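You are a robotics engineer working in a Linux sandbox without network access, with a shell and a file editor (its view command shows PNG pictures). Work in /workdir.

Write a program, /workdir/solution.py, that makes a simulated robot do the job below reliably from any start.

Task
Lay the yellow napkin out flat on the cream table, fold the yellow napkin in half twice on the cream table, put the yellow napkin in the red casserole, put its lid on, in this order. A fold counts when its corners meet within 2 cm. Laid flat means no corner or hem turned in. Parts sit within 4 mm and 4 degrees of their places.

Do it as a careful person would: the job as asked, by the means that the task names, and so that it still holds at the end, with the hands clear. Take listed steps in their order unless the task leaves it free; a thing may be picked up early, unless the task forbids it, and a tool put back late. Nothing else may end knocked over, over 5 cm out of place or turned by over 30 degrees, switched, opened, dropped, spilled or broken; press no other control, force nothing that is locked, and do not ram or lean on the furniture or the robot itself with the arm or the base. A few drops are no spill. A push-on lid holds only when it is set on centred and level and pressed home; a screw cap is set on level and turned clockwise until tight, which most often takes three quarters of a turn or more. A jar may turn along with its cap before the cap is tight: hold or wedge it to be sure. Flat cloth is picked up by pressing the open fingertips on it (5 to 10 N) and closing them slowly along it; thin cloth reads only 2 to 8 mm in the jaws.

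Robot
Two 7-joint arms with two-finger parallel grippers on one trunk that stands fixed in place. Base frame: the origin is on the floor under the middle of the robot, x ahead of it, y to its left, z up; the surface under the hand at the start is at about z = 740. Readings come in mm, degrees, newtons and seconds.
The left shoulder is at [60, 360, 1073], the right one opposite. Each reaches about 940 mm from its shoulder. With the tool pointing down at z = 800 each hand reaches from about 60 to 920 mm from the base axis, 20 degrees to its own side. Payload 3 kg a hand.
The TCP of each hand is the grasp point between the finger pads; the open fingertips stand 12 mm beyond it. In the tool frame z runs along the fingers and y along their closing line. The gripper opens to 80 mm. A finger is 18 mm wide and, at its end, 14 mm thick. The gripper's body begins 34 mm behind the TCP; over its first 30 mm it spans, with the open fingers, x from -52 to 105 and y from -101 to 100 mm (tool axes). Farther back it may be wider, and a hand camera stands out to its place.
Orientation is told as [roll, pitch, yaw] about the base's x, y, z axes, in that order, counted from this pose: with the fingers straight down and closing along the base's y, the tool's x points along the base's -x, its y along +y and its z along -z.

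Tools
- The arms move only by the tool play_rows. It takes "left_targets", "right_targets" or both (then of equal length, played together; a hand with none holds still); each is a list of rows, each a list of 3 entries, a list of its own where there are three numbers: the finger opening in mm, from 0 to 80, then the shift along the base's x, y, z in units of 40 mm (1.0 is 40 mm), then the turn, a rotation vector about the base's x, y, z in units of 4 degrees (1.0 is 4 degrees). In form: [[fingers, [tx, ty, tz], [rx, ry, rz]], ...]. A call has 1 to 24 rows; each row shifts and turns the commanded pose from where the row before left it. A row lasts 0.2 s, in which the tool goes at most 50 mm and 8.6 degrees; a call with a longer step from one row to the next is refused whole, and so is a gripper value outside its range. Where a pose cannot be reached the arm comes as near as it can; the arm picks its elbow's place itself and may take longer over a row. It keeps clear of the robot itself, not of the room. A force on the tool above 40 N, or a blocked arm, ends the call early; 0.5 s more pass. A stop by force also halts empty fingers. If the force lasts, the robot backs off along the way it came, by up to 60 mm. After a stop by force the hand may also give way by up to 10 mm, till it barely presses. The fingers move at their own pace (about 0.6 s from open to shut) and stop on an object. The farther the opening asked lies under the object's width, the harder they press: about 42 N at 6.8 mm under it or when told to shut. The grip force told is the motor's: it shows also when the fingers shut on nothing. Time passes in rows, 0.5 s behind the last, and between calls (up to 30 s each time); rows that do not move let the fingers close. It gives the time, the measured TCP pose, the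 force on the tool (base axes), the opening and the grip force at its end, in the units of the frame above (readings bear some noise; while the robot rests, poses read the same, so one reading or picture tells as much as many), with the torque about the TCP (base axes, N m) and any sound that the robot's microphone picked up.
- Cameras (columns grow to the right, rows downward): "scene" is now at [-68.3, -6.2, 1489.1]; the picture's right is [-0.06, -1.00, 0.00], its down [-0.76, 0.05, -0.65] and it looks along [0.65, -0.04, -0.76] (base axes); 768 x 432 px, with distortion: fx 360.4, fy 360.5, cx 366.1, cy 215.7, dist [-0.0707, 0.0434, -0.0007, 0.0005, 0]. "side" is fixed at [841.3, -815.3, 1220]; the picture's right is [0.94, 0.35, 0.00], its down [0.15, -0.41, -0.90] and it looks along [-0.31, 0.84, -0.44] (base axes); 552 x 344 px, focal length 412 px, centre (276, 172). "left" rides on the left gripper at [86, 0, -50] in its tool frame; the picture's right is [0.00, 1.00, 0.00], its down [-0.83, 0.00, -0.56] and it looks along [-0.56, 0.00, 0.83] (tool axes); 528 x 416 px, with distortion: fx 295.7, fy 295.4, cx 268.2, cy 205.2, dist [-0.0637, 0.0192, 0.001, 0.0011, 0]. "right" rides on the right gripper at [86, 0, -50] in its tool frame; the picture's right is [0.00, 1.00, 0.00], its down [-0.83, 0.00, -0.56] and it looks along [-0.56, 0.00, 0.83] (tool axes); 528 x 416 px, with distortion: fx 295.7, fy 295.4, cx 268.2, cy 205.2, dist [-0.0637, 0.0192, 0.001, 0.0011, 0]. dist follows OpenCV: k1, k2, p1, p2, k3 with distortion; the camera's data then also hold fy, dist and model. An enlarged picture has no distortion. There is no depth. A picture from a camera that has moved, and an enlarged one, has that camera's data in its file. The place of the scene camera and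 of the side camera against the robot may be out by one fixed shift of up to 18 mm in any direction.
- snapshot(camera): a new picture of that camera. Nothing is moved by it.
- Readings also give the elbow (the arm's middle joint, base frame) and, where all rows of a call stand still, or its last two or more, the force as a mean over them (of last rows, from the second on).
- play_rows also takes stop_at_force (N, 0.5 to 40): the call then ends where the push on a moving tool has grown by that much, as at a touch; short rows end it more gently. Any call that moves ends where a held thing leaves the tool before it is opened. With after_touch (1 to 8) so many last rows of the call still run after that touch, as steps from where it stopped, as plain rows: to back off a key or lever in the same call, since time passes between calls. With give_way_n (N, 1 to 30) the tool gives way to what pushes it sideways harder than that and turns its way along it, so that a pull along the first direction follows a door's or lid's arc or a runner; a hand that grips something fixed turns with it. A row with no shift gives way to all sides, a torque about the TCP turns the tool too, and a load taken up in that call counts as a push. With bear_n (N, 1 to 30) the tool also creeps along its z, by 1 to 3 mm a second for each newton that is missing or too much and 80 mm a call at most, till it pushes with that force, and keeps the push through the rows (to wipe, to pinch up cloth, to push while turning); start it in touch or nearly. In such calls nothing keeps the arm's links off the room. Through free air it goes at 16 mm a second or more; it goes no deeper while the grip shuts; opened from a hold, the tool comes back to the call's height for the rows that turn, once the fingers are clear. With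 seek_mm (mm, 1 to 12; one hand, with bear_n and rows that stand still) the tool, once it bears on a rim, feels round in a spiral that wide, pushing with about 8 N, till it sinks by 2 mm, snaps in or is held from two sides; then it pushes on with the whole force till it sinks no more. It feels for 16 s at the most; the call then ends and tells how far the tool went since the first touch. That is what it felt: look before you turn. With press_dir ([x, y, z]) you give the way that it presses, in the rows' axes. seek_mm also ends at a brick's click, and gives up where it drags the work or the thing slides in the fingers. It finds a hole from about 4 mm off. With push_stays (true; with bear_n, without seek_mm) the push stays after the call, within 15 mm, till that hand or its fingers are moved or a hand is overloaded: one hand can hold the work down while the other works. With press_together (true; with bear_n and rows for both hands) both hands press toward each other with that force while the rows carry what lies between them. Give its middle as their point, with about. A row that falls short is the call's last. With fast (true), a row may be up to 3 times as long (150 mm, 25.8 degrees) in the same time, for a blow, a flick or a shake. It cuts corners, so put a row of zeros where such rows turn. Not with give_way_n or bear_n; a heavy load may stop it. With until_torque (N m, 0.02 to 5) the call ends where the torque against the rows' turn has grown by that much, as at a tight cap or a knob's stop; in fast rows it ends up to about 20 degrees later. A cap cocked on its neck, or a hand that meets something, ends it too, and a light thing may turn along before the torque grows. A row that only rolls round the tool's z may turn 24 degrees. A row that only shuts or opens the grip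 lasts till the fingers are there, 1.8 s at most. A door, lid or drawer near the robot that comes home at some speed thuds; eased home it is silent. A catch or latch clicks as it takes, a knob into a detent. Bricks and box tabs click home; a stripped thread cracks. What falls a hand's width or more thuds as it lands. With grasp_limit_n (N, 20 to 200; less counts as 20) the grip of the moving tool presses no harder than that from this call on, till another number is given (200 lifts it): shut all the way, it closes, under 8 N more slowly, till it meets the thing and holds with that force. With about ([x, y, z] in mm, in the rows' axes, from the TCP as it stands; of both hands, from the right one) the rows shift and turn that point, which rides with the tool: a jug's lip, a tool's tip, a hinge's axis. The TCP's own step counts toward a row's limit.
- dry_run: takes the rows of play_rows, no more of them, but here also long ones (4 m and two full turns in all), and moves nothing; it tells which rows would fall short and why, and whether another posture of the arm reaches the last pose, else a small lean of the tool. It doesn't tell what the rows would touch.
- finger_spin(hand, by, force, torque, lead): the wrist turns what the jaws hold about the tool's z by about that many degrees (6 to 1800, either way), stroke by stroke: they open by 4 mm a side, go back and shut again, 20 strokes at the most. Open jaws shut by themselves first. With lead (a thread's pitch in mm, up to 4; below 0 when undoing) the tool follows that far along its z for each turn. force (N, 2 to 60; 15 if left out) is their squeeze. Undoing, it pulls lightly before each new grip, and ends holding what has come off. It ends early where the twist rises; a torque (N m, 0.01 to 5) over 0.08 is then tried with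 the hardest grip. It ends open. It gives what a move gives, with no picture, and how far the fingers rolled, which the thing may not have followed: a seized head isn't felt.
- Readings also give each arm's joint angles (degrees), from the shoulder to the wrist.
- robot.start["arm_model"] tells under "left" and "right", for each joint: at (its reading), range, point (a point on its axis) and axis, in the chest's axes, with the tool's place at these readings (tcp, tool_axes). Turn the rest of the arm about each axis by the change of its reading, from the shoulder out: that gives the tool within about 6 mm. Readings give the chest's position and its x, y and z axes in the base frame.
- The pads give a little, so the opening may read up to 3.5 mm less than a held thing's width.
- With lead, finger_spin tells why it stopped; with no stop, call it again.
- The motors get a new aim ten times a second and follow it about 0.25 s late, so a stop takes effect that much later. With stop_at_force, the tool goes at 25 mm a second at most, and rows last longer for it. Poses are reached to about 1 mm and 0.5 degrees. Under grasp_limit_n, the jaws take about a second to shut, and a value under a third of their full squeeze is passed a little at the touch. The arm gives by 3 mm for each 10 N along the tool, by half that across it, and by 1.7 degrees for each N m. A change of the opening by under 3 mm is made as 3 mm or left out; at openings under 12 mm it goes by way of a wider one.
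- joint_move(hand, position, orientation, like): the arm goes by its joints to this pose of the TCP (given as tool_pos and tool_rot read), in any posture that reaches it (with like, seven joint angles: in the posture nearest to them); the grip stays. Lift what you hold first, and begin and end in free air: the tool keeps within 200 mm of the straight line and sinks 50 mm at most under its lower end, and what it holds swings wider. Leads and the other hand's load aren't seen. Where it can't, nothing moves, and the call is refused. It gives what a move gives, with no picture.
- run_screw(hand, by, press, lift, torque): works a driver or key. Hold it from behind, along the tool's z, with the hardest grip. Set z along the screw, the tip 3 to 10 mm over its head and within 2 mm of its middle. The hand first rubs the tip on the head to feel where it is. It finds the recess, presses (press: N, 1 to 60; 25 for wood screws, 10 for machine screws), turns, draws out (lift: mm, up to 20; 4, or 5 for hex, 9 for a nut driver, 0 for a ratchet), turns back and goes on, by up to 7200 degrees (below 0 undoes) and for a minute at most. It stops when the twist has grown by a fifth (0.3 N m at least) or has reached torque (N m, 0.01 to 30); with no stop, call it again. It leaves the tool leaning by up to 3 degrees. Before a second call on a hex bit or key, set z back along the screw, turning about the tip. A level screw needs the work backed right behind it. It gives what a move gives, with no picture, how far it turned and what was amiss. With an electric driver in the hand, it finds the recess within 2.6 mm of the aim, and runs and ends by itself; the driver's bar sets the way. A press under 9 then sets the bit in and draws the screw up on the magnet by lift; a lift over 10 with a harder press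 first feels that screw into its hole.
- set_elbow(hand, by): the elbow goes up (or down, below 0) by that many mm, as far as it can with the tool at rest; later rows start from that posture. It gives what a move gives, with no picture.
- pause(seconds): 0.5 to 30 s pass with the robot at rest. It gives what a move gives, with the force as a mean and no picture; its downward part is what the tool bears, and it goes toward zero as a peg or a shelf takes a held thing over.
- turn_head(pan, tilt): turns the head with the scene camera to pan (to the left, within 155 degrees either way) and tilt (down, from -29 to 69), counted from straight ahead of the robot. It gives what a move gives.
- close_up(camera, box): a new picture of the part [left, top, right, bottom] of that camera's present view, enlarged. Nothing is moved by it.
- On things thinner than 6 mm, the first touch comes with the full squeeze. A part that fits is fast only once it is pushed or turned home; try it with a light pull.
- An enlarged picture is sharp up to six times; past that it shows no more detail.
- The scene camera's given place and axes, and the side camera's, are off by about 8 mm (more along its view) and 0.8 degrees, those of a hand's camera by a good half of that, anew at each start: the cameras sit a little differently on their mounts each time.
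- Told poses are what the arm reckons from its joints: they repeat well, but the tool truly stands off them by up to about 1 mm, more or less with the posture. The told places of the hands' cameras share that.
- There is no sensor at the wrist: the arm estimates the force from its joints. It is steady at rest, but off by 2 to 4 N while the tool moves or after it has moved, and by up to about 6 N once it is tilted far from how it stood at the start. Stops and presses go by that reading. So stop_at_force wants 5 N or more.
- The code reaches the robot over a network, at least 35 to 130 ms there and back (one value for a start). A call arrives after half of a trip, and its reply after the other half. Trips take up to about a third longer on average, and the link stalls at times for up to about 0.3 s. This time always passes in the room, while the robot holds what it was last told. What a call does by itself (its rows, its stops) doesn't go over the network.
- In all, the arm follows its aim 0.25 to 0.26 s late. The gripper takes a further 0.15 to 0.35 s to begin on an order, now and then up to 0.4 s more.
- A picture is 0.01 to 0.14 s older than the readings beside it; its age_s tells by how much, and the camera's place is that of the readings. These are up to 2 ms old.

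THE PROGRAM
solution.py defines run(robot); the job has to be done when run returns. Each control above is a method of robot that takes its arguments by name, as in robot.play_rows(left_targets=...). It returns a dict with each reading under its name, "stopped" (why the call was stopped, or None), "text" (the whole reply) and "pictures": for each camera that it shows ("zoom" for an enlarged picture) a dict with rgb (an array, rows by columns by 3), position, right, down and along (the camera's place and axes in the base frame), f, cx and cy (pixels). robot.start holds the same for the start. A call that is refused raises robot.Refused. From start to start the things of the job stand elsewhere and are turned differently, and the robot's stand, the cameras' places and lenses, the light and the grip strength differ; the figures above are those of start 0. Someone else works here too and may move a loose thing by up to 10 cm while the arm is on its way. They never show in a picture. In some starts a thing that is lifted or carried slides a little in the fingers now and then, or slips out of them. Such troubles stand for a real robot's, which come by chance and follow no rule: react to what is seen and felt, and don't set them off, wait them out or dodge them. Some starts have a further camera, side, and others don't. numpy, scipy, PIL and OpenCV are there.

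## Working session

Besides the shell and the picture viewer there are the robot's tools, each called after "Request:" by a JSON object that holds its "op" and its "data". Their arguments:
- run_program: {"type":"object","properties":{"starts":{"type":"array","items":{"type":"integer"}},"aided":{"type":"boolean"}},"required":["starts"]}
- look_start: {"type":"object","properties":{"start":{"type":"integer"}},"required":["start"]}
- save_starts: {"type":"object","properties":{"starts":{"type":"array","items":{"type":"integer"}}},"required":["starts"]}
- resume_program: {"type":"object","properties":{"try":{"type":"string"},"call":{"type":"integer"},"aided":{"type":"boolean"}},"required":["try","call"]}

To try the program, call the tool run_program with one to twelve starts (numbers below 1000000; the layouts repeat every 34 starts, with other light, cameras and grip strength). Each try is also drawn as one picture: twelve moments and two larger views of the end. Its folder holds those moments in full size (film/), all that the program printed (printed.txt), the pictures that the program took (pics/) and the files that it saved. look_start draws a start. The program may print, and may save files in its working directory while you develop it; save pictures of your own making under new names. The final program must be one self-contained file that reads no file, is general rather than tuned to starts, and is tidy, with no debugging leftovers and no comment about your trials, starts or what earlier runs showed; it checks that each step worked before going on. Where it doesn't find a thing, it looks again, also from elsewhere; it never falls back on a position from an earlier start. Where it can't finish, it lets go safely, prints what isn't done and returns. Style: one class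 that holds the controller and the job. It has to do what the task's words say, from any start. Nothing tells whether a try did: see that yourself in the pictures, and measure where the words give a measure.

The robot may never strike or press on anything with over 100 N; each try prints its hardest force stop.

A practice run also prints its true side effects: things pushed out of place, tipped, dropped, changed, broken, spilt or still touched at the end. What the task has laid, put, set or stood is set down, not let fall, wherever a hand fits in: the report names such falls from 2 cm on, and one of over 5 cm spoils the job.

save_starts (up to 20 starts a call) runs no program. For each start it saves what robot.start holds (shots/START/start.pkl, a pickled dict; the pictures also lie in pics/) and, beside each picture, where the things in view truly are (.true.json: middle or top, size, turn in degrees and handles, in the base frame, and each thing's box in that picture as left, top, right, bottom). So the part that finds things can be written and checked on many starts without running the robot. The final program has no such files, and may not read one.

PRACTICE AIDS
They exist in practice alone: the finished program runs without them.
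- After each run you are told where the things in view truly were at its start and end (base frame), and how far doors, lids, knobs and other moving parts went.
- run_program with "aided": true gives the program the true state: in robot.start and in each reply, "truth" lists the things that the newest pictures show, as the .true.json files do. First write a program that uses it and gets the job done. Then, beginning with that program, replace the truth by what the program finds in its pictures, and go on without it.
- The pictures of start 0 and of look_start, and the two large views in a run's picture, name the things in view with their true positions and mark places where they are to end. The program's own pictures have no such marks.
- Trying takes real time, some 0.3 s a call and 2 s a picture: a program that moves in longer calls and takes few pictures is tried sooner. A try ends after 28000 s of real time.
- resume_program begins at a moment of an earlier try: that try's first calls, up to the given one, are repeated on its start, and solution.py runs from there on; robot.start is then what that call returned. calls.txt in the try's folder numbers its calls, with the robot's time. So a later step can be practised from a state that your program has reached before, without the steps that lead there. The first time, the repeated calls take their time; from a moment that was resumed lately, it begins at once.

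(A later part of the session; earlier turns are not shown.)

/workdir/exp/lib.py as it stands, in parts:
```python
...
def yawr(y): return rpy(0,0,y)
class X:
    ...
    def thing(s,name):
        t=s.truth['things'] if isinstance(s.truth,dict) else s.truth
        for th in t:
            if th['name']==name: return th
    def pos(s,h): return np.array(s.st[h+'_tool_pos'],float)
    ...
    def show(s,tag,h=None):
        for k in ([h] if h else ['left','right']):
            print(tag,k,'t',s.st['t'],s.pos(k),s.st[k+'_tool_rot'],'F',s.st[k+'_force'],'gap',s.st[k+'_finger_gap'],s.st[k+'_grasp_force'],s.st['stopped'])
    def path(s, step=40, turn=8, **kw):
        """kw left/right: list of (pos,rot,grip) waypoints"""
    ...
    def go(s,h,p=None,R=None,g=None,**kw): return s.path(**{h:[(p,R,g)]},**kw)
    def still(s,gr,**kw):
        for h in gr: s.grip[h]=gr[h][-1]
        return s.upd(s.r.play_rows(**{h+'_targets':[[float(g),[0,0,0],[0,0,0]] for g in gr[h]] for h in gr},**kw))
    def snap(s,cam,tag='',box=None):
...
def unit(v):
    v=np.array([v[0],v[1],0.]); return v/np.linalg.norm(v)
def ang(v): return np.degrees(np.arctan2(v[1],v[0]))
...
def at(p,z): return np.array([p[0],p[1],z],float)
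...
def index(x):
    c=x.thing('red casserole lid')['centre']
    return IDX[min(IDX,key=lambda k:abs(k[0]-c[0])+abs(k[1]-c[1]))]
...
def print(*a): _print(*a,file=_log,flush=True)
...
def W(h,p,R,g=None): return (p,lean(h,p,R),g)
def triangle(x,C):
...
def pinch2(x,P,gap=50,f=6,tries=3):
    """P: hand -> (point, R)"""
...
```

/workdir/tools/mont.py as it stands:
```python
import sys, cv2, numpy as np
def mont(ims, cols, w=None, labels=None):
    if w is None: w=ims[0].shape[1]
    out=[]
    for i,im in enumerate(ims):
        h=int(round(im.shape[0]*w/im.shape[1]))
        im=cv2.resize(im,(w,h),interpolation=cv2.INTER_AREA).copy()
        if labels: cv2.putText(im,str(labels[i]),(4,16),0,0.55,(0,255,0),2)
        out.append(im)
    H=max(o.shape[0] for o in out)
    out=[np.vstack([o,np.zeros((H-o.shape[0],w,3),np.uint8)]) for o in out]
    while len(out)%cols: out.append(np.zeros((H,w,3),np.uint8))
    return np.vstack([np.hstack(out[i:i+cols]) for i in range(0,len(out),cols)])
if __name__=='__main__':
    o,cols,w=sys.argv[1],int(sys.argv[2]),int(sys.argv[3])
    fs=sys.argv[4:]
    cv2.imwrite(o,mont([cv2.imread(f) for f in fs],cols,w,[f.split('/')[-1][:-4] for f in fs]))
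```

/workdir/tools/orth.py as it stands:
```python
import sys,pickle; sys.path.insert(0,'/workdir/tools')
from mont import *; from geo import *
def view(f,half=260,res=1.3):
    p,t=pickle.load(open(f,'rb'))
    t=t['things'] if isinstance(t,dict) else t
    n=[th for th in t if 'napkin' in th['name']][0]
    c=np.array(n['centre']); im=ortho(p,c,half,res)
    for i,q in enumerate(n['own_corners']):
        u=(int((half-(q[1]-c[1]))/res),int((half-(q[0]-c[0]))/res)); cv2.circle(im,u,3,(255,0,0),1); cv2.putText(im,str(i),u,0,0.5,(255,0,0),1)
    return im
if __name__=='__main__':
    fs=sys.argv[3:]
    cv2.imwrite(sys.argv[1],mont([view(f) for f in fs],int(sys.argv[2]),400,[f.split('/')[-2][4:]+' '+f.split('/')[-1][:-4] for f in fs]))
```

View /workdir/view/m0.png

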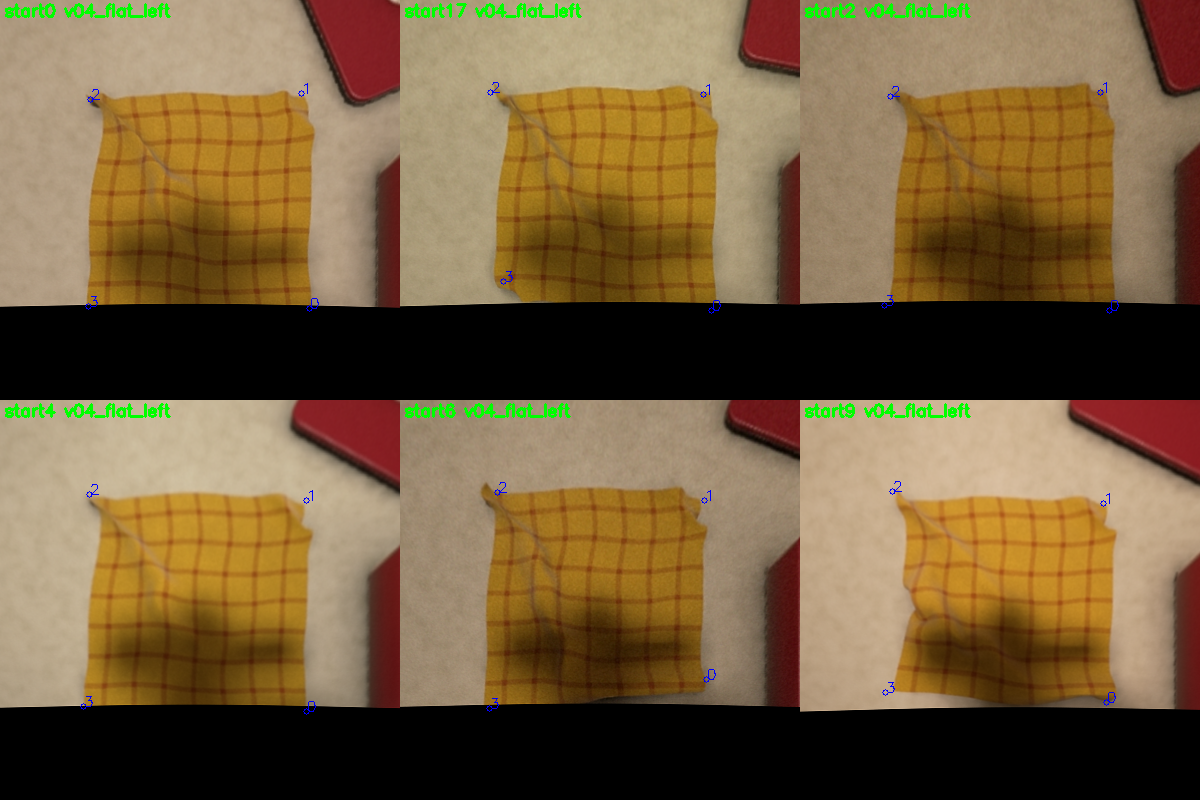

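```bash
cd /workdir && cat >> exp/lib.py <<'EOF'
def over(x,c,tag,z=1060):
    x.path(left=[(x.pos('left')+[0,0,80],None),([max(c[0]-95,330),c[1],z],yawr(0),80)],right=[(x.pos('right')+[0,0,80],None),([450,c[1]-420,950],yawr(0),80)])
    x.snap('left',tag)
def unpinch(x,h,gap,f=4):
    p=x.pos(h); x.go(h,at(p,757))
    x.still({h:[0]*3},bear_n=f); x.show('pressed',h)
    x.still({h:[gap*.5,gap]},bear_n=f); x.show('opened',h)
def spread(x,C,f=4,og=(64,44)):
    oc=x.oc(); i=0 if oc[0][0]>oc[2][0] else 2; print('apex',i)
    v=unit(oc[i]-(oc[1]+oc[3])/2); p=oc[i]-v*41
    pinch2(x,{'left':(p,yawr(ang(v)))})
    D=215; y0=C[1]+232; x1=C[0]+160
    P=[(x1-300,1080),(x1-290,1020),(x1-240,985),(x1-50,800),(x1,760)]
    Rr=yawr(45); Rl=yawr(45)
    x.path(left=[(at(p,850),None)]+[([max(a,330) if b>1000 else a,y0+D,b],Rl) for a,b in P],right=[(x.pos('right')+[0,0,90],None)]+[W('right',[max(a,330) if b>1000 else a,y0,b],Rr) for a,b in P],step=30)
    x.show('down')
    unpinch(x,'left',og[0],f); unpinch(x,'right',og[1],f)
    over(x,[x1-120,y0+D/2],'flat')
def sides(oc):
    o=np.argsort(oc[:,0]); near=sorted(o[:2],key=lambda i:oc[i][1]); far=sorted(o[2:],key=lambda i:oc[i][1])
    return near,far
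def midfold(x,sgn=1,inset=25,top=925,gap=50):
    oc=x.oc(); near,far=sides(oc); c=oc.mean(0)
    u=unit(oc[far].mean(0)-oc[near].mean(0)); w=np.array([-u[1],u[0],0])
    R=yawr(ang(u)-90)
    P={'right':((oc[near[0]]+oc[far[0]])/2+w*inset,R),'left':((oc[near[1]]+oc[far[1]])/2-w*inset,R)}
    pinch2(x,P,gap=gap)
    x.path(**{h:[W(h,at(p,850),R),W(h,at(p-u*sgn*70,top),R)] for h,(p,R) in P.items()},step=25); x.snap('side','midhang'); x.snap('scene','midhang')
    x.path(**{h:[W(h,at(p+u*sgn*a,z),R) for a,z in ((-40,890),(70,785),(100,762))] for h,(p,R) in P.items()},step=25); x.snap('side','middown')
    x.path(**{h:[(None,None,30),(None,None,30),(x.pos(h)+u*sgn*10+[0,0,30],None)] for h in P})
    over(x,c,'fold1'); oc=x.oc(); print('gaps',[np.round(oc[a]-oc[b]) for a,b in zip(near,far)])
    return u,w,near,far
EOF
cat > exp/e9.py <<'EOF'
def run(robot):
    x=X(robot); t0=time.time()
    k=index(x); C=np.array(x.thing('red casserole')['centre']); v=[0,2,4,6,9,17].index(k)
    triangle(x,C); spread(x,C,f=[2,4,6][v%3])
    u,w,near,far=midfold(x,inset=[25,25,25,45,45,45][v])
    oc=x.oc(); m=oc.mean(0)+u*60
    tests=[[(56,10,1),(76,6,0),(76,10,1)],[(76,10,1),(56,3,1),(40,10,1)],[(56,3,1),(76,3,0),(66,14,1)]][v%3]
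    for j,(gap,f,slow) in enumerate(tests):
        p=m+w*[0,85,-85][j]; R=yawr(ang(u)); h='left'
        x.path(left=[(at(p,860),R,gap),(at(p,769),R,gap),(at(p,758),R)])
        x.still({h:[gap]*3},bear_n=f); x.show('bear',h)
        x.still({h:(list(range(gap-5,11,-5)) if slow else [])+[0,0]},bear_n=f); x.show('closed %s'%((gap,f,slow),),h)
        x.go(h,at(p,800),step=15); x.show('lifted',h); x.snap('left','two'); x.snap('side','two')
        x.go(h,at(p,765),step=15); unpinch(x,h,gap,3)
        x.go(h,at(p,800))
    over(x,m,'end')
    print('wall',time.time()-t0)
EOF
cat exp/lib.py exp/e9.py > solution.py; pip list 2>/dev/null | head -40
```

```text
(no output)
```

Request:
{"op": "run_program", "data": {"starts": [0,2,4,6,9,17], "aided": true}}

```text
start 0: the program ran to its end; ended at 153 s after 111 calls; force stops 5, the hardest at 55 N; side effects: chapati cloth is still touched; picture: runs/011_start0/film.png
truly, at the start (base frame, mm): yellow napkin middle [601.0, -295.0, 746.0], its own corners [[530.0, -298.0, 741.0], [427.0, -397.0, 742.0], [607.0, -229.0, 748.0], [794.0, -228.0, 749.0]], 53% lying open; cream table top [647.0, 345.0, 740.0], turned -90.0 degrees; hot box top [415.0, -20.0, 748.0], turned -90.0 degrees; red casserole lid middle [736.0, 67.0, 763.0], turned 24.0 degrees; red casserole middle [415.0, -20.0, 775.0], turned -90.0 degrees
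truly, at the end (base frame, mm): yellow napkin middle [430.0, 214.0, 749.0], its own corners [[458.0, 190.0, 740.0], [596.0, 214.0, 741.0], [398.0, 315.0, 752.0], [280.0, 250.0, 741.0]], 39% lying open; cream table top [647.0, 345.0, 740.0], turned -90.0 degrees; hot box top [415.0, -20.0, 748.0], turned -90.0 degrees; red casserole lid middle [736.0, 67.0, 763.0], turned 24.0 degrees; red casserole middle [415.0, -20.0, 775.0], turned -90.0 degrees

start 2: the program ran to its end; ended at 136 s after 81 calls; force stops 0; side effects: none; picture: runs/011_start2/film.png
truly, at the start (base frame, mm): yellow napkin middle [682.0, -289.0, 746.0], its own corners [[610.0, -296.0, 741.0], [518.0, -404.0, 743.0], [688.0, -223.0, 748.0], [869.0, -205.0, 749.0]], 54% lying open; cream table top [647.0, 345.0, 740.0], turned -90.0 degrees; hot box top [415.0, -20.0, 748.0], turned -90.0 degrees; red casserole lid middle [730.0, 27.0, 763.0], turned 17.0 degrees; red casserole middle [415.0, -20.0, 775.0], turned -90.0 degrees
truly, at the end (base frame, mm): yellow napkin middle [503.0, 320.0, 746.0], its own corners [[426.0, 221.0, 753.0], [428.0, 218.0, 741.0], [447.0, 429.0, 756.0], [462.0, 435.0, 752.0]], 39% lying open; cream table top [647.0, 345.0, 740.0], turned -90.0 degrees; hot box top [415.0, -20.0, 748.0], turned -90.0 degrees; red casserole lid middle [730.0, 27.0, 763.0], turned 17.0 degrees; red casserole middle [415.0, -20.0, 775.0], turned -90.0 degrees

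start 4: the program ran to its end; ended at 143 s after 81 calls; force stops 0; side effects: none; picture: runs/011_start4/film.png
truly, at the start (base frame, mm): yellow napkin middle [685.0, -290.0, 745.0], its own corners [[603.0, -281.0, 741.0], [506.0, -381.0, 743.0], [699.0, -228.0, 743.0], [880.0, -236.0, 755.0]], 53% lying open; cream table top [647.0, 345.0, 740.0], turned -90.0 degrees; hot box top [415.0, -20.0, 748.0], turned -90.0 degrees; red casserole lid middle [742.0, 46.0, 763.0], turned -30.0 degrees; red casserole middle [415.0, -20.0, 775.0], turned -90.0 degrees
truly, at the end (base frame, mm): yellow napkin middle [529.0, 320.0, 745.0], its own corners [[469.0, 171.0, 741.0], [555.0, 171.0, 741.0], [464.0, 436.0, 741.0], [419.0, 450.0, 747.0]], 55% lying open; cream table top [647.0, 345.0, 740.0], turned -90.0 degrees; hot box top [415.0, -20.0, 748.0], turned -90.0 degrees; red casserole lid middle [742.0, 46.0, 763.0], turned -30.0 degrees; red casserole middle [415.0, -20.0, 775.0], turned -90.0 degrees

start 6: the program ran to its end; ended at 153 s after 81 calls; force stops 0; side effects: none; picture: runs/011_start6/film.png
truly, at the start (base frame, mm): yellow napkin middle [674.0, -274.0, 746.0], its own corners [[599.0, -276.0, 741.0], [495.0, -367.0, 745.0], [691.0, -209.0, 753.0], [870.0, -220.0, 750.0]], 51% lying open; cream table top [647.0, 345.0, 740.0], turned -90.0 degrees; hot box top [415.0, -20.0, 748.0], turned -90.0 degrees; red casserole lid middle [753.0, 4.0, 763.0], turned -112.0 degrees; red casserole middle [415.0, -20.0, 775.0], turned -90.0 degrees
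truly, at the end (base frame, mm): yellow napkin middle [523.0, 352.0, 746.0], its own corners [[457.0, 206.0, 741.0], [512.0, 229.0, 741.0], [480.0, 497.0, 749.0], [447.0, 475.0, 741.0]], 45% lying open; cream table top [647.0, 345.0, 740.0], turned -90.0 degrees; hot box top [415.0, -20.0, 748.0], turned -90.0 degrees; red casserole lid middle [753.0, 4.0, 763.0], turned -112.0 degrees; red casserole middle [415.0, -20.0, 775.0], turned -90.0 degrees

start 9: the program ran to its end; ended at 150 s after 81 calls; force stops 0; side effects: none; picture: runs/011_start9/film.png
truly, at the start (base frame, mm): yellow napkin middle [649.0, -285.0, 746.0], its own corners [[574.0, -272.0, 741.0], [458.0, -346.0, 743.0], [669.0, -223.0, 750.0], [851.0, -261.0, 750.0]], 53% lying open; cream table top [647.0, 345.0, 740.0], turned -90.0 degrees; hot box top [415.0, -20.0, 748.0], turned -90.0 degrees; red casserole lid middle [769.0, 87.0, 763.0], turned 63.0 degrees; red casserole middle [415.0, -20.0, 775.0], turned -90.0 degrees
truly, at the end (base frame, mm): yellow napkin middle [531.0, 330.0, 744.0], its own corners [[449.0, 182.0, 747.0], [445.0, 227.0, 741.0], [517.0, 483.0, 743.0], [455.0, 456.0, 741.0]], 50% lying open; cream table top [647.0, 345.0, 740.0], turned -90.0 degrees; hot box top [415.0, -20.0, 748.0], turned -90.0 degrees; red casserole lid middle [769.0, 87.0, 763.0], turned 63.0 degrees; red casserole middle [415.0, -20.0, 775.0], turned -90.0 degrees

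start 17: the program ran to its end; ended at 144 s after 81 calls; force stops 1, the hardest at 40 N; side effects: none; picture: runs/011_start17/film.png
truly, at the start (base frame, mm): yellow napkin middle [605.0, -285.0, 746.0], its own corners [[531.0, -287.0, 741.0], [427.0, -379.0, 742.0], [619.0, -223.0, 742.0], [798.0, -218.0, 749.0]], 54% lying open; cream table top [647.0, 345.0, 740.0], turned -90.0 degrees; hot box top [415.0, -20.0, 748.0], turned -90.0 degrees; red casserole lid middle [733.0, 17.0, 763.0], turned -101.0 degrees; red casserole middle [415.0, -20.0, 775.0], turned -90.0 degrees
truly, at the end (base frame, mm): yellow napkin middle [516.0, 309.0, 746.0], its own corners [[470.0, 209.0, 742.0], [448.0, 204.0, 741.0], [466.0, 449.0, 741.0], [448.0, 431.0, 741.0]], 43% lying open; cream table top [647.0, 345.0, 740.0], turned -90.0 degrees; hot box top [415.0, -20.0, 748.0], turned -90.0 degrees; red casserole lid middle [733.0, 17.0, 763.0], turned -101.0 degrees; red casserole middle [415.0, -20.0, 775.0], turned -90.0 degrees
```

```bash
cd /workdir && for k in 0 2 4 6 9 17; do echo == $k; grep -A100 "^apex" runs/011_start$k/log.txt | grep -v "tight\|^bear\|two side\|scene" | sed 's/\[[-0-9., ]*\] F/F/' | cut -c1-150; done; python3 tools/orth.py view/m0.png 4 $(for k in 0 2 4 6 9 17; do ls runs/011_start$k/*_flat_left.pkl runs/011_start$k/*_fold1_left.pkl | sort; done)
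```

```text
== 0
apex 2
closed left t 36.9 [485.1 387.  753.7] F [-0.6, 0.5, 7.4] gap 0.0 32.6 None
closed left t 43.6 [486.2 385.9 753.7] F [-1.7, -0.3, 4.7] gap 0.0 32.5 None
closed left t 50.0 [486.1 386.  753.8] F [0.1, 0.2, 4.2] gap 0.0 32.5 None
down left t 60.0 [574.6 426.8 760.4] F [-0.1, -0.5, 2.8] gap 68.0 0.0 None
down right t 60.0 [574.6 211.3 759.9] F [0.1, -0.5, -0.6] gap 2.0 39.2 None
pressed left t 62.7 [574.9 427.5 757.4] F [0.9, 0.0, 2.0] gap 0.0 32.2 None
opened left t 64.3 [574.9 427.5 757.4] F [0.8, -0.1, 2.1] gap 64.0 0.0 None
pressed right t 66.3 [574.2 212.1 755. ] F [-0.5, 0.7, 1.2] gap 2.0 40.2 None
opened right t 67.6 [574.2 212.  754.6] F [-0.5, 0.5, 1.2] gap 44.0 0.1 None
  snap 3 flat left [[442, 199, 741], [604, 215, 741], [410, 308, 750], [304, 291, 741]] top 784.0 open 0.37
STOP stopped in row 13 (right hand): the force on the tool passed its limit at 50 N (the readings are from after the stop) (hand on the other arm); th
NOTE ['left hand out of reach, approached as far as the arm can: row 2 (row 2: the arm would meet the other arm; short by 36.0 mm and 6.0 degrees)', '
closed right t 80.8 [398.4 191.6 815. ] F [1.0, 0.6, 0.2] gap 0.0 29.2 None
closed left t 83.7 [475.3 261.  863.1] F [0.4, 1.2, 1.4] gap 0.0 30.3 None
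NOTE ['right hand out of reach, approached as far as the arm can: row 1 (row 1: joint 7 at its end (1 is at the shoulder); short by 13.0 mm and 3.0 de
NOTE ['left hand out of reach, approached as far as the arm can: row 1 (row 1: the arm would meet the other arm; short by 18.0 mm and 4.0 degrees)', '
NOTE ['left hand out of reach, approached as far as the arm can: row 1 (row 1: the arm would meet the other arm; short by 31.0 mm and 5.0 degrees)', '
closed right t 90.1 [398.9 191.4 789. ] F [0.6, -0.5, 0.2] gap 0.0 32.2 None
closed left t 93.0 [480.3 256.1 837.2] F [1.1, -1.5, 3.7] gap 0.0 32.2 None
NOTE ['right hand out of reach, approached as far as the arm can: row 1 (row 1: joint 7 at its end (1 is at the shoulder); short by 13.0 mm and 3.0 de
NOTE ['right hand out of reach, approached as far as the arm can: row 1 (row 1: joint 7 at its end (1 is at the shoulder); short by 26.0 mm and 6.0 de
NOTE ['left hand out of reach, approached as far as the arm can: row 1 (row 1: the arm would meet the other arm; short by 19.0 mm and 3.0 degrees)', '
closed right t 103.6 [400.4 191.6 757.4] F [0.7, -2.1, 6.2] gap 6.4 10.1 None
closed left t 106.5 [487.5 249.  805.1] F [0.8, 2.9, 5.5] gap 0.0 27.6 None
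NOTE ['right hand out of reach, approached as far as the arm can: row 1 (row 1: joint 7 at its end (1 is at the shoulder); short by 13.0 mm and 3.0 de
STOP stopped in row 2 (left hand): the force on the tool passed its limit at 40 N (the readings are from after the stop) (hand on the other arm); the 
NOTE ['right hand out of reach, approached as far as the arm can: row 1 (row 1: joint 7 at its end (1 is at the shoulder); short by 25.0 mm and 4.0 de
  snap 4 midhang side [[420, 204, 740], [577, 202, 741], [399, 308, 741], [282, 230, 741]] top 780.0 open 0.32
NOTE ['right hand out of reach, approached as far as the arm can: row 1 (row 1: joint 7 at its end (1 is at the shoulder); short by 25.0 mm and 3.0 de
  snap 6 middown side [[420, 204, 740], [577, 202, 741], [399, 308, 741], [282, 231, 741]] top 780.0 open 0.32
NOTE ['right hand out of reach, approached as far as the arm can: row 3 (row 3: joint 7 at its end (1 is at the shoulder); short by 32.0 mm and 0.0 de
NOTE ['right hand out of reach, approached as far as the arm can: row 1 (row 1: joint 7 at its end (1 is at the shoulder); short by 40.0 mm and 0.0 de
  snap 7 fold1 left [[432, 202, 740], [584, 204, 741], [397, 313, 750], [281, 248, 741]] top 774.0 open 0.36
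gaps [array([-151.,   46.,    1.]), array([-187.,  109.,    9.])]
NOTE ['left hand out of reach, approached as far as the arm can: row 2 (row 2: the arm would meet the other arm; short by 2.0 mm and 3.0 degrees)']
closed (56, 10, 1) left t 119.8 [492.5 237.9 862.5] F [0.4, 0.0, 1.7] gap 0.0 32.5 None
NOTE ['left hand out of reach, approached as far as the arm can: row 1 (row 1: the arm would meet the other arm; short by 13.0 mm and 0.0 degrees)']
lifted left t 120.6 [492.6 237.7 861.8] F [1.4, 0.4, 1.2] gap 0.0 32.7 None
  snap 8 two left [[432, 202, 740], [584, 204, 741], [397, 313, 750], [281, 248, 741]] top 774.0 open 0.36
NOTE ['left hand out of reach, approached as far as the arm can: row 1 (row 1: the arm would meet the other arm; short by 14.0 mm and 0.0 degrees)']
STOP stopped in row 3 (left hand): the force on the tool passed its limit at 40 N (the readings are from after the stop) (hand on the other arm); the 
pressed left t 124.5 [495.6 238.1 812. ] F [-0.9, -0.1, 2.4] gap 0.0 0.0 None
opened left t 126.0 [495.5 237.9 811.9] F [-0.6, 0.3, 2.3] gap 56.0 0.0 None
NOTE ['left hand out of reach, approached as far as the arm can: row 1 (row 1: the arm would meet the other arm; short by 26.0 mm and 0.0 degrees)']
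NOTE ['left hand out of reach, approached as far as the arm can: row 1 (row 1: the arm would meet the other arm; short by 8.0 mm and 7.0 degrees)']
closed (76, 6, 0) left t 131.7 [492.4 233.9 812. ] F [4.0, 7.7, 5.6] gap 0.0 32.5 None
lifted left t 133.0 [514.8 284.4 797.8] F [-0.3, -0.9, 2.5] gap 0.0 32.3 None
  snap 10 two left [[432, 200, 740], [584, 204, 741], [397, 314, 751], [281, 248, 741]] top 774.0 open 0.36
STOP stopped in row 1 (left hand): the force on the tool passed its limit at 55 N (the readings are from after the stop) (hand on the other arm); the 
pressed left t 136.4 [515.9 286.3 776.3] F [1.5, 0.0, 3.1] gap 0.0 0.0 None
opened left t 138.0 [516.3 286.3 776. ] F [1.1, 0.2, 2.0] gap 76.0 0.1 None
NOTE ['left hand out of reach, approached as far as the arm can: row 3 (row 3: the arm would meet the other arm; short by 18.0 mm and 7.0 degrees)']
closed (76, 10, 1) left t 145.6 [500.3 258.1 796.7] F [-0.1, 3.1, 9.8] gap 0.0 32.8 None
NOTE ['left hand out of reach, approached as far as the arm can: row 1 (row 1: the arm would meet the other arm; short by 9.0 mm and 0.0 degrees)']
lifted left t 146.5 [499.5 255.6 797.4] F [1.5, 7.6, 8.9] gap 0.0 32.4 None
  snap 12 two left [[433, 195, 740], [585, 204, 741], [397, 314, 752], [281, 248, 741]] top 774.0 open 0.37
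NOTE ['left hand out of reach, approached as far as the arm can: row 1 (row 1: the arm would meet the other arm; short by 13.0 mm and 0.0 degrees)']
STOP stopped in row 2 (left hand): the force on the tool passed its limit at 52 N (the readings are from after the stop) (hand on the other arm); the 
pressed left t 149.6 [498.7 254.3 793. ] F [0.9, -0.7, 2.4] gap 0.0 0.0 None
opened left t 151.2 [498.7 254.2 792.8] F [0.5, 0.0, 2.5] gap 76.0 0.0 None
NOTE ['left hand out of reach, approached as far as the arm can: row 1 (row 1: the arm would meet the other arm; short by 25.0 mm and 0.0 degrees)']
NOTE ['left hand out of reach, approached as far as the arm can: row 1 (row 1: the arm would meet the other arm; short by 38.0 mm and 0.0 degrees)', '
  snap 14 end left [[458, 190, 740], [596, 214, 741], [398, 315, 752], [280, 250, 741]] top 777.0 open 0.39
wall 320.8358414173126
== 2
apex 2
closed left t 38.2 [485.3 391.  753.7] F [1.6, -1.1, 5.2] gap 2.0 39.3 None
down left t 46.9 [575.1 427.2 760. ] F [0.5, 0.0, 0.7] gap 2.0 39.2 None
down right t 46.9 [573.9 211.  760.6] F [0.3, -1.7, 1.5] gap 2.1 28.0 None
pressed left t 48.8 [575.  427.  755.8] F [0.0, -0.5, 2.5] gap 2.0 39.0 None
opened left t 50.4 [575.2 427.  753.7] F [-0.1, 0.3, 3.8] gap 63.8 0.1 None
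pressed right t 52.3 [573.9 210.9 757. ] F [0.2, -1.5, 3.1] gap 2.1 28.1 None
opened right t 53.7 [574.3 210.9 755.3] F [0.6, -1.4, 1.5] gap 44.1 0.0 None
  snap 3 flat left [[323, 177, 741], [606, 189, 741], [600, 461, 745], [333, 456, 755]] top 761.0 open 0.92
closed right t 68.0 [463.5 208.1 753.8] F [0.7, -1.4, 4.8] gap 2.2 5.8 None
closed left t 74.9 [466.7 432.6 753.6] F [-1.1, -0.1, 10.6] gap 2.2 6.9 None
  snap 4 midhang side [[390, 170, 785], [395, 175, 789], [403, 458, 788], [380, 458, 784]] top 930.0 open 0.11
  snap 6 middown side [[436, 175, 742], [443, 174, 741], [452, 464, 748], [440, 462, 758]] top 767.0 open 0.47
  snap 7 fold1 left [[436, 175, 742], [443, 174, 741], [451, 464, 748], [439, 462, 758]] top 759.0 open 0.5
gaps [array([-7.,  1.,  1.]), array([-12.,  -2.,  10.])]
closed (76, 10, 1) left t 97.5 [502.9 320.9 753.9] F [-0.5, 0.2, 12.6] gap 2.5 38.9 None
lifted left t 98.9 [500.4 320.7 795.8] F [2.1, -0.2, -0.7] gap 2.4 38.8 None
  snap 8 two left [[439, 220, 742], [456, 210, 741], [459, 419, 748], [448, 416, 756]] top 819.0 open 0.34
pressed left t 102.1 [503.  320.7 756.1] F [0.3, 0.5, 1.2] gap 2.4 38.9 None
opened left t 103.7 [502.8 320.8 755.1] F [0.3, 0.6, 0.7] gap 76.4 0.1 None
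closed (56, 3, 1) left t 112.5 [499.8 405.7 753.9] F [1.7, -1.5, 3.0] gap 2.1 38.2 None
lifted left t 113.9 [498.7 405.2 798.5] F [0.8, 0.3, -1.3] gap 2.1 39.0 None
  snap 10 two left [[420, 216, 742], [430, 220, 741], [467, 422, 794], [466, 418, 816]] top 817.0 open 0.38
pressed left t 117.2 [500.2 405.6 755.3] F [1.5, -1.3, 1.1] gap 2.1 38.8 None
opened left t 119.0 [500.3 405.9 754.8] F [1.9, -0.9, 0.4] gap 56.0 0.1 None
closed (40, 10, 1) left t 126.4 [505.7 234.  754.4] F [0.5, -1.6, 5.7] gap 2.0 38.7 None
lifted left t 127.9 [503.4 236.8 794.9] F [2.2, -0.4, -0.7] gap 2.0 39.2 None
  snap 12 two left [[433, 206, 794], [430, 217, 741], [448, 430, 756], [463, 435, 752]] top 797.0 open 0.35
pressed left t 131.0 [505.5 235.4 754.3] F [-0.3, 0.5, 2.4] gap 2.0 38.7 None
opened left t 132.3 [505.5 235.7 754.2] F [0.6, 1.2, 2.5] gap 39.8 0.1 None
  snap 14 end left [[426, 221, 753], [428, 218, 741], [447, 429, 756], [462, 435, 752]] top 774.0 open 0.39
wall 285.29219675064087
== 4
apex 2
closed left t 41.6 [487.  385.4 754. ] F [0.6, -1.7, 5.5] gap 2.2 3.8 None
down left t 50.5 [575.2 425.8 759.7] F [1.5, 0.7, -1.0] gap 2.2 4.4 None
down right t 50.5 [574.6 211.5 760.1] F [0.4, -1.2, 1.4] gap 2.2 16.4 None
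pressed left t 52.5 [575.8 426.8 754.2] F [0.1, -1.0, 5.6] gap 2.2 4.5 None
opened left t 54.1 [576.6 426.7 754.2] F [3.2, 0.9, 5.0] gap 63.4 0.0 None
pressed right t 56.2 [574.5 212.1 753.9] F [0.5, 0.6, 3.3] gap 2.2 16.5 None
opened right t 57.8 [574.3 212.4 753.7] F [0.3, -2.0, 6.9] gap 43.9 0.0 None
  snap 3 flat left [[392, 173, 741], [607, 189, 741], [602, 456, 741], [350, 408, 762]] top 762.0 open 0.84
closed right t 74.2 [496.2 206.1 753.5] F [2.7, -0.6, 6.1] gap 2.3 3.7 None
closed left t 79.0 [479.6 406.9 753.8] F [2.6, -0.6, 6.7] gap 2.0 23.2 None
  snap 4 midhang side [[424, 178, 747], [428, 160, 826], [417, 437, 802], [402, 453, 765]] top 931.0 open 0.1
  snap 6 middown side [[459, 185, 741], [529, 169, 741], [470, 449, 741], [426, 469, 747]] top 768.0 open 0.55
  snap 7 fold1 left [[459, 185, 741], [527, 169, 741], [470, 449, 741], [425, 469, 747]] top 760.0 open 0.57
gaps [array([-68.,  16.,   0.]), array([-45.,  20.,   6.])]
closed (56, 3, 1) left t 100.4 [530.4 326.5 753.4] F [1.1, 0.0, 3.5] gap 0.0 18.1 None
lifted left t 101.8 [529.  325.6 799.5] F [2.7, 0.8, -1.1] gap 0.0 18.2 None
  snap 8 two left [[436, 174, 741], [528, 157, 741], [473, 436, 741], [429, 455, 747]] top 760.0 open 0.6
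pressed left t 105.3 [529.7 325.9 755.1] F [3.0, 0.8, 1.2] gap 0.0 18.2 None
opened left t 107.0 [530.  326.5 753.5] F [1.3, -0.4, 1.0] gap 56.0 0.0 None
closed (76, 3, 0) left t 113.3 [518.7 410.5 753.9] F [1.0, 1.0, -0.2] gap 0.0 18.4 None
lifted left t 114.7 [517.6 411.  799.7] F [1.3, 0.6, -1.1] gap 0.0 18.2 None
  snap 10 two left [[436, 174, 741], [528, 157, 741], [473, 436, 741], [429, 456, 747]] top 760.0 open 0.6
pressed left t 118.2 [518.6 410.1 753.5] F [1.2, 1.4, 1.8] gap 0.0 17.8 None
opened left t 119.9 [518.8 409.7 753.6] F [2.2, 0.2, 2.9] gap 75.4 0.1 None
closed (66, 14, 1) left t 132.8 [543.1 243.  753.1] F [-0.9, 1.9, 15.3] gap 7.9 4.8 None
lifted left t 134.2 [538.7 241.  794. ] F [2.9, 0.7, 0.7] gap 2.9 23.3 None
  snap 12 two left [[476, 192, 767], [541, 204, 741], [467, 420, 741], [422, 435, 748]] top 810.0 open 0.47
pressed left t 137.6 [542.4 241.9 755.4] F [2.8, 0.4, 2.0] gap 2.9 23.2 None
opened left t 139.2 [542.4 241.9 753.8] F [2.1, 0.7, 1.2] gap 65.9 0.1 None
  snap 14 end left [[469, 171, 741], [555, 171, 741], [464, 436, 741], [419, 450, 747]] top 774.0 open 0.55
wall 280.7979748249054
== 6
apex 2
closed left t 41.8 [487.2 385.4 753.9] F [-1.5, 0.0, 1.9] gap 2.0 23.1 None
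down left t 51.9 [575.1 426.9 760.2] F [-1.6, -0.4, 0.8] gap 2.0 23.1 None
down right t 51.9 [575.  212.3 760.3] F [-1.0, -1.9, 0.0] gap 2.2 17.6 None
pressed left t 54.7 [574.7 427.  756.3] F [-1.1, -0.9, 1.0] gap 2.0 22.6 None
opened left t 56.4 [574.4 427.2 755.4] F [-1.8, -0.5, 0.7] gap 64.0 0.1 None
pressed right t 58.5 [575.1 211.7 756.3] F [-1.5, -0.9, 2.4] gap 2.2 17.1 None
opened right t 59.9 [575.  211.5 756. ] F [-0.7, -0.8, 1.2] gap 44.2 0.1 None
  snap 3 flat left [[331, 174, 741], [601, 186, 741], [605, 464, 741], [359, 464, 741]] top 767.0 open 0.88
closed right t 77.2 [464.8 225.7 752.9] F [0.4, -0.7, 5.6] gap 2.7 3.2 None
closed left t 84.3 [483.5 419.4 754.5] F [-1.5, -0.4, 6.1] gap 2.7 4.0 None
  snap 4 midhang side [[346, 168, 814], [431, 179, 816], [419, 464, 810], [410, 410, 777]] top 938.0 open 0.19
  snap 6 middown side [[457, 174, 741], [496, 183, 741], [486, 473, 745], [457, 438, 741]] top 777.0 open 0.44
  snap 7 fold1 left [[452, 172, 741], [491, 181, 741], [483, 472, 745], [452, 438, 741]] top 769.0 open 0.47
gaps [array([-39.,  -9.,   0.]), array([-31., -34.,  -4.])]
closed (56, 10, 1) left t 106.8 [529.4 316.8 753.4] F [-3.3, -0.8, 12.6] gap 2.1 7.8 None
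lifted left t 108.2 [529.  317.3 796. ] F [-1.8, 0.1, -1.8] gap 2.1 8.0 None
  snap 8 two left [[457, 191, 741], [498, 188, 741], [484, 466, 746], [449, 429, 741]] top 801.0 open 0.42
pressed left t 111.9 [529.6 317.6 754.9] F [-0.9, -1.1, 0.8] gap 2.1 7.9 None
opened left t 113.5 [529.8 317.7 754.2] F [-0.9, -1.1, 0.5] gap 56.1 0.0 None
closed (76, 6, 0) left t 121.8 [528.  401.5 753.6] F [-2.2, -1.2, 6.0] gap 3.1 23.0 None
lifted left t 123.2 [527.6 402.5 797.9] F [-1.1, -0.4, -0.9] gap 2.9 23.2 None
  snap 10 two left [[452, 215, 741], [490, 216, 741], [507, 437, 742], [458, 426, 772]] top 817.0 open 0.34
pressed left t 126.9 [527.2 402.6 754.2] F [-1.4, 0.4, 0.6] gap 2.9 23.0 None
opened left t 133.1 [527.3 402.5 753.7] F [-1.6, -0.6, 3.0] gap 76.2 0.1 None
closed (76, 10, 1) left t 141.7 [532.1 232.6 753.8] F [-0.8, 1.2, 9.4] gap 13.7 23.2 None
lifted left t 143.2 [530.4 231.6 795.9] F [0.4, -0.6, -0.9] gap 3.1 23.1 None
  snap 12 two left [[471, 189, 777], [489, 202, 775], [482, 461, 749], [451, 438, 741]] top 823.0 open 0.41
pressed left t 146.8 [531.8 232.2 755.1] F [-0.5, -0.8, 2.6] gap 3.1 23.1 None
opened left t 148.4 [531.7 232.5 754.5] F [-0.2, -1.2, 2.2] gap 76.0 0.1 None
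  snap 14 end left [[457, 206, 741], [512, 229, 741], [480, 497, 749], [447, 475, 741]] top 777.0 open 0.45
wall 317.3582594394684
== 9
apex 2
closed left t 39.9 [486.8 386.  752.8] F [-2.7, 0.7, 3.9] gap 1.9 36.8 None
down left t 49.4 [575.  426.7 759.8] F [-0.4, 0.4, -1.5] gap 1.9 35.9 None
down right t 49.4 [574.9 212.2 760.4] F [0.1, 0.4, 2.3] gap 2.1 26.9 None
pressed left t 51.5 [575.3 426.8 753.4] F [-0.2, 1.0, 1.5] gap 1.9 35.8 None
opened left t 53.5 [575.6 426.6 753. ] F [0.4, 0.4, 3.8] gap 63.6 0.1 None
pressed right t 55.6 [574.6 211.5 755.6] F [0.4, 0.5, 2.7] gap 2.1 27.0 None
opened right t 57.4 [574.5 211.6 754.9] F [-0.1, 0.5, 2.9] gap 44.1 0.0 None
  snap 3 flat left [[330, 181, 743], [598, 184, 741], [615, 452, 741], [379, 458, 741]] top 761.0 open 0.88
closed right t 70.5 [464.6 227.6 753.5] F [1.3, 0.1, 5.7] gap 1.9 36.4 None
closed left t 77.6 [497.2 410.3 753.5] F [-0.6, -0.1, 5.7] gap 2.5 6.8 None
  snap 4 midhang side [[400, 159, 821], [411, 212, 789], [419, 481, 838], [421, 440, 767]] top 931.0 open 0.16
  snap 6 middown side [[455, 170, 742], [448, 216, 741], [537, 492, 743], [461, 462, 741]] top 771.0 open 0.48
  snap 7 fold1 left [[445, 173, 743], [443, 218, 741], [537, 492, 741], [462, 463, 741]] top 763.0 open 0.52
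gaps [array([  2., -45.,   2.]), array([-75., -29.,   0.])]
closed (76, 10, 1) left t 104.7 [532.3 336.4 755. ] F [-0.3, 1.0, 9.1] gap 2.3 36.0 None
lifted left t 106.1 [530.2 336.5 794.8] F [-1.0, 0.6, -2.6] gap 2.3 36.2 None
  snap 8 two left [[455, 210, 741], [449, 247, 741], [510, 454, 742], [448, 415, 741]] top 816.0 open 0.39
pressed left t 109.5 [532.1 335.4 755. ] F [-1.2, 1.1, 3.9] gap 2.3 35.9 None
opened left t 115.8 [532.5 335.2 755.1] F [-0.6, 0.7, 2.0] gap 76.0 0.1 None
closed (56, 3, 1) left t 125.3 [532.3 421.8 755.1] F [-0.3, -0.9, 2.5] gap 2.1 33.9 None
lifted left t 126.6 [531.8 420.6 799. ] F [0.3, 0.8, -1.8] gap 2.1 33.6 None
  snap 10 two left [[450, 188, 742], [446, 231, 741], [519, 503, 746], [477, 471, 788]] top 814.0 open 0.5
pressed left t 130.2 [533.  421.6 755.1] F [-0.8, -0.7, 0.9] gap 2.1 33.8 None
opened left t 132.0 [533.3 421.7 754.9] F [-1.3, 2.2, 5.0] gap 55.6 0.1 None
closed (40, 10, 1) left t 139.6 [532.3 250.4 755.3] F [-0.9, 0.1, -0.8] gap 12.6 0.2 stopped in row 5 (left hand): the held thing left the tool; the c
lifted left t 141.3 [531.1 250.7 799.4] F [0.5, 0.8, -2.5] gap 0.0 27.9 None
  snap 12 two left [[451, 182, 746], [446, 227, 741], [517, 483, 743], [455, 456, 741]] top 763.0 open 0.5
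pressed left t 145.2 [531.4 251.2 755.1] F [-1.3, 0.5, 6.6] gap 0.0 28.1 None
opened left t 146.8 [531.7 251.5 755.3] F [-0.6, 0.1, 3.5] gap 39.3 0.1 None
  snap 14 end left [[449, 182, 747], [445, 227, 741], [517, 483, 743], [455, 456, 741]] top 762.0 open 0.5
wall 306.90779161453247
== 17
apex 2
closed left t 41.3 [487.6 386.6 753.4] F [-2.5, -2.8, 2.4] gap 2.6 4.5 None
down left t 50.5 [575.3 427.1 758.9] F [-0.5, 1.6, 0.0] gap 2.2 3.0 None
down right t 50.5 [575.3 210.3 759. ] F [-0.3, -0.3, -1.3] gap 2.2 22.1 None
pressed left t 52.3 [576.3 427.7 753.4] F [-3.9, 0.8, 6.3] gap 2.4 3.5 None
opened left t 53.9 [576.4 428.1 753.4] F [-3.7, -1.9, 6.6] gap 63.8 0.0 None
pressed right t 55.8 [575.9 211.9 753.8] F [-1.8, -1.2, 7.0] gap 2.2 22.1 None
opened right t 57.3 [575.7 212.2 753.9] F [-1.6, 0.9, 5.4] gap 43.6 0.1 None
  snap 3 flat left [[325, 178, 741], [610, 186, 741], [620, 447, 742], [354, 452, 741]] top 758.0 open 0.95
closed right t 73.4 [468.5 227.2 753.7] F [-1.4, -0.6, 5.1] gap 2.2 5.9 None
closed left t 80.3 [487.4 404.2 753.8] F [-3.4, 1.2, 4.7] gap 2.2 3.4 None
  snap 4 midhang side [[396, 173, 786], [400, 179, 784], [442, 450, 789], [401, 458, 788]] top 929.0 open 0.11
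  snap 6 middown side [[439, 183, 741], [450, 182, 741], [474, 468, 741], [460, 471, 741]] top 777.0 open 0.46
  snap 7 fold1 left [[439, 183, 741], [451, 182, 741], [475, 468, 741], [460, 471, 741]] top 780.0 open 0.49
gaps [array([-12.,   1.,   0.]), array([-15.,   3.,   0.])]
closed (56, 3, 1) left t 101.1 [515.8 325.2 753.8] F [-3.4, 0.7, 3.0] gap 2.0 27.1 None
lifted left t 102.6 [516.2 326.6 799.2] F [-3.7, -0.8, 0.1] gap 2.0 27.4 None
  snap 8 two left [[430, 223, 741], [457, 185, 741], [474, 465, 741], [451, 438, 741]] top 805.0 open 0.4
pressed left t 106.5 [516.  326.3 756.5] F [0.2, -1.2, 2.7] gap 2.0 27.5 None
opened left t 108.0 [515.5 326.5 753.9] F [-1.7, -1.2, 2.6] gap 55.9 0.0 None
closed (76, 3, 0) left t 114.2 [516.  411.3 754.9] F [-2.4, -0.6, 3.6] gap 2.0 27.1 None
lifted left t 115.5 [514.6 411.  799.3] F [-2.4, -1.3, -0.5] gap 2.0 26.7 None
  snap 10 two left [[424, 217, 741], [457, 182, 741], [472, 471, 741], [452, 416, 765]] top 802.0 open 0.45
pressed left t 118.7 [515.8 411.  754.8] F [-1.3, -0.5, 1.3] gap 2.0 27.0 None
opened left t 120.4 [516.1 411.  754.2] F [-0.3, -1.8, 3.1] gap 75.5 0.0 None
closed (66, 14, 1) left t 134.8 [518.3 239.8 753.9] F [-0.6, 1.6, 14.1] gap 7.7 8.9 None
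lifted left t 136.2 [514.8 242.3 794.1] F [-3.7, 1.0, -0.4] gap 3.1 26.7 None
  snap 12 two left [[453, 215, 756], [461, 223, 741], [465, 448, 741], [448, 429, 741]] top 809.0 open 0.39
pressed left t 139.1 [517.6 241.5 756.2] F [0.5, -0.7, 2.8] gap 3.1 27.0 None
opened left t 140.7 [516.6 241.4 754.5] F [-1.6, 0.3, 0.8] gap 66.0 0.0 None
  snap 14 end left [[470, 209, 742], [448, 204, 741], [466, 449, 741], [448, 431, 741]] top 774.0 open 0.43
wall 288.22365832328796
```

View /workdir/view/m0.png

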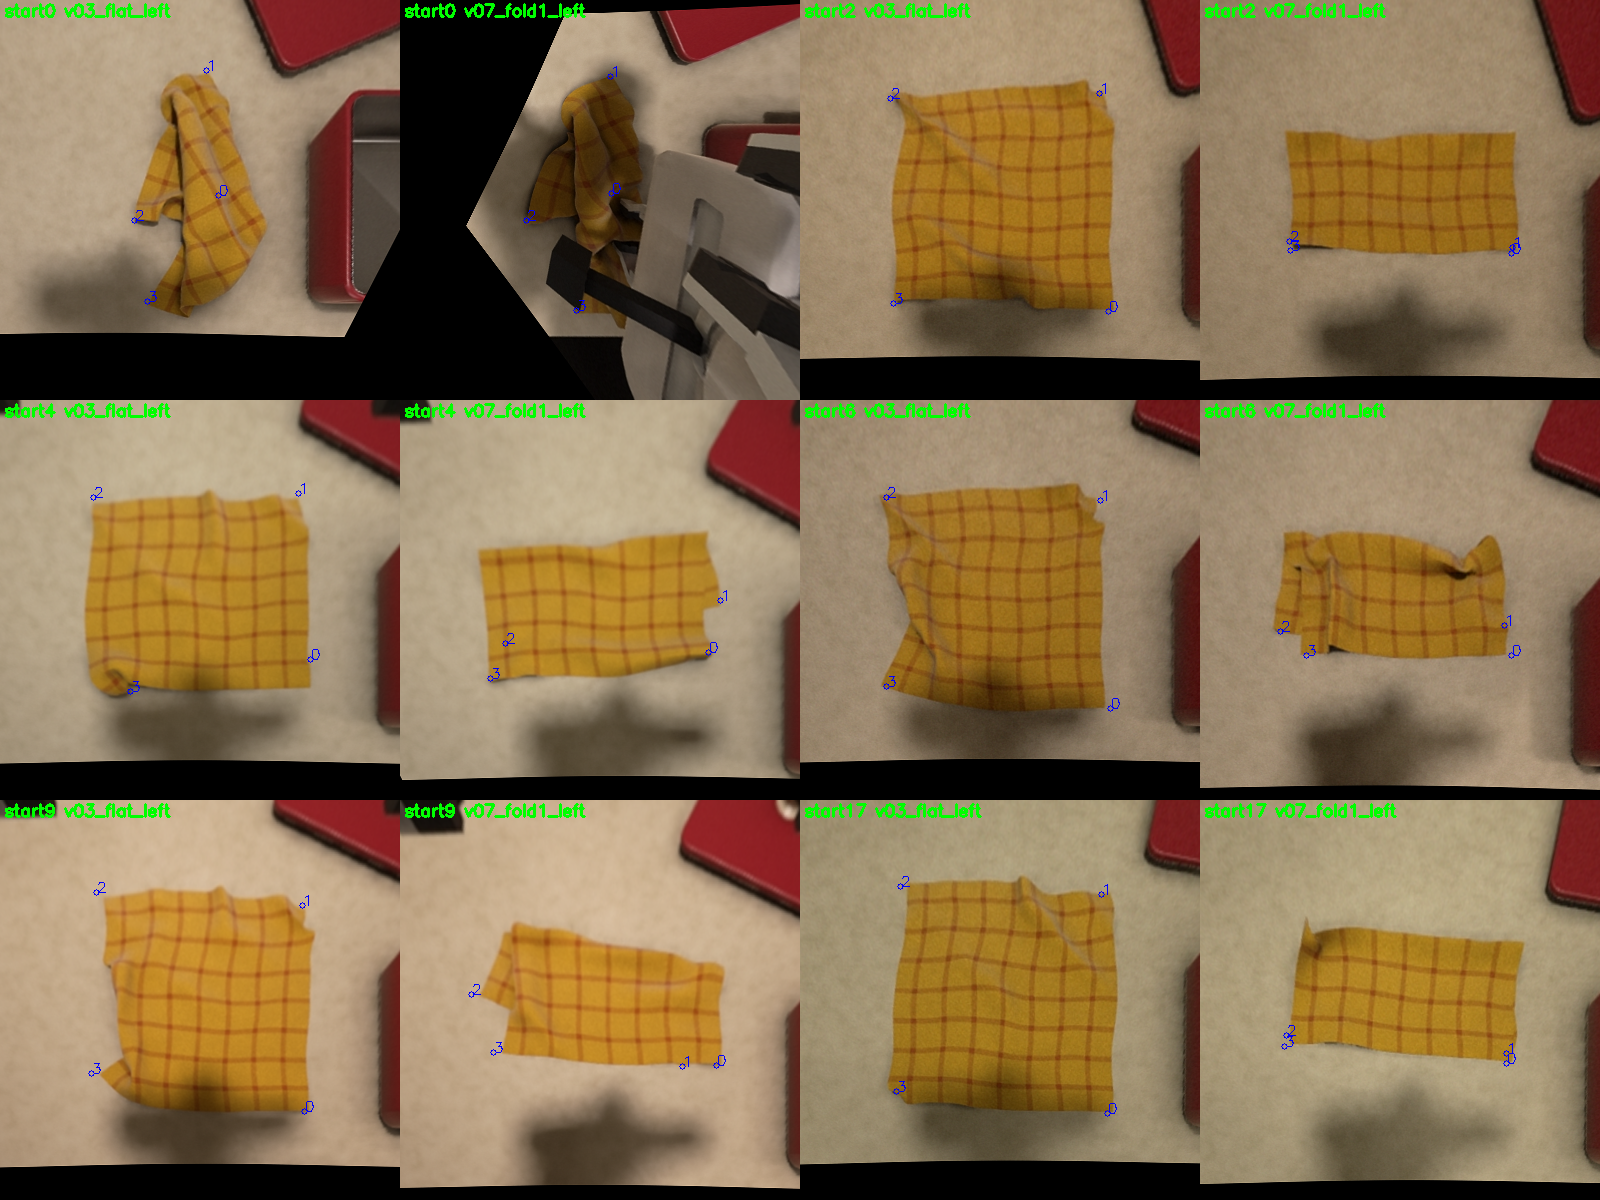

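```bash
cd /workdir && python3 tools/mont.py view/m0.png 3 500 runs/011_start2/v04_midhang_side.png runs/011_start2/v06_middown_side.png runs/011_start2/v08_two_left.png runs/011_start2/v09_two_side.png runs/011_start9/v08_two_left.png runs/011_start6/v12_two_left.png runs/011_start0/v02_tri_left.png runs/011_start2/v02_tri_left.png runs/011_start4/v02_tri_left.png
```

```text
(no output)
```

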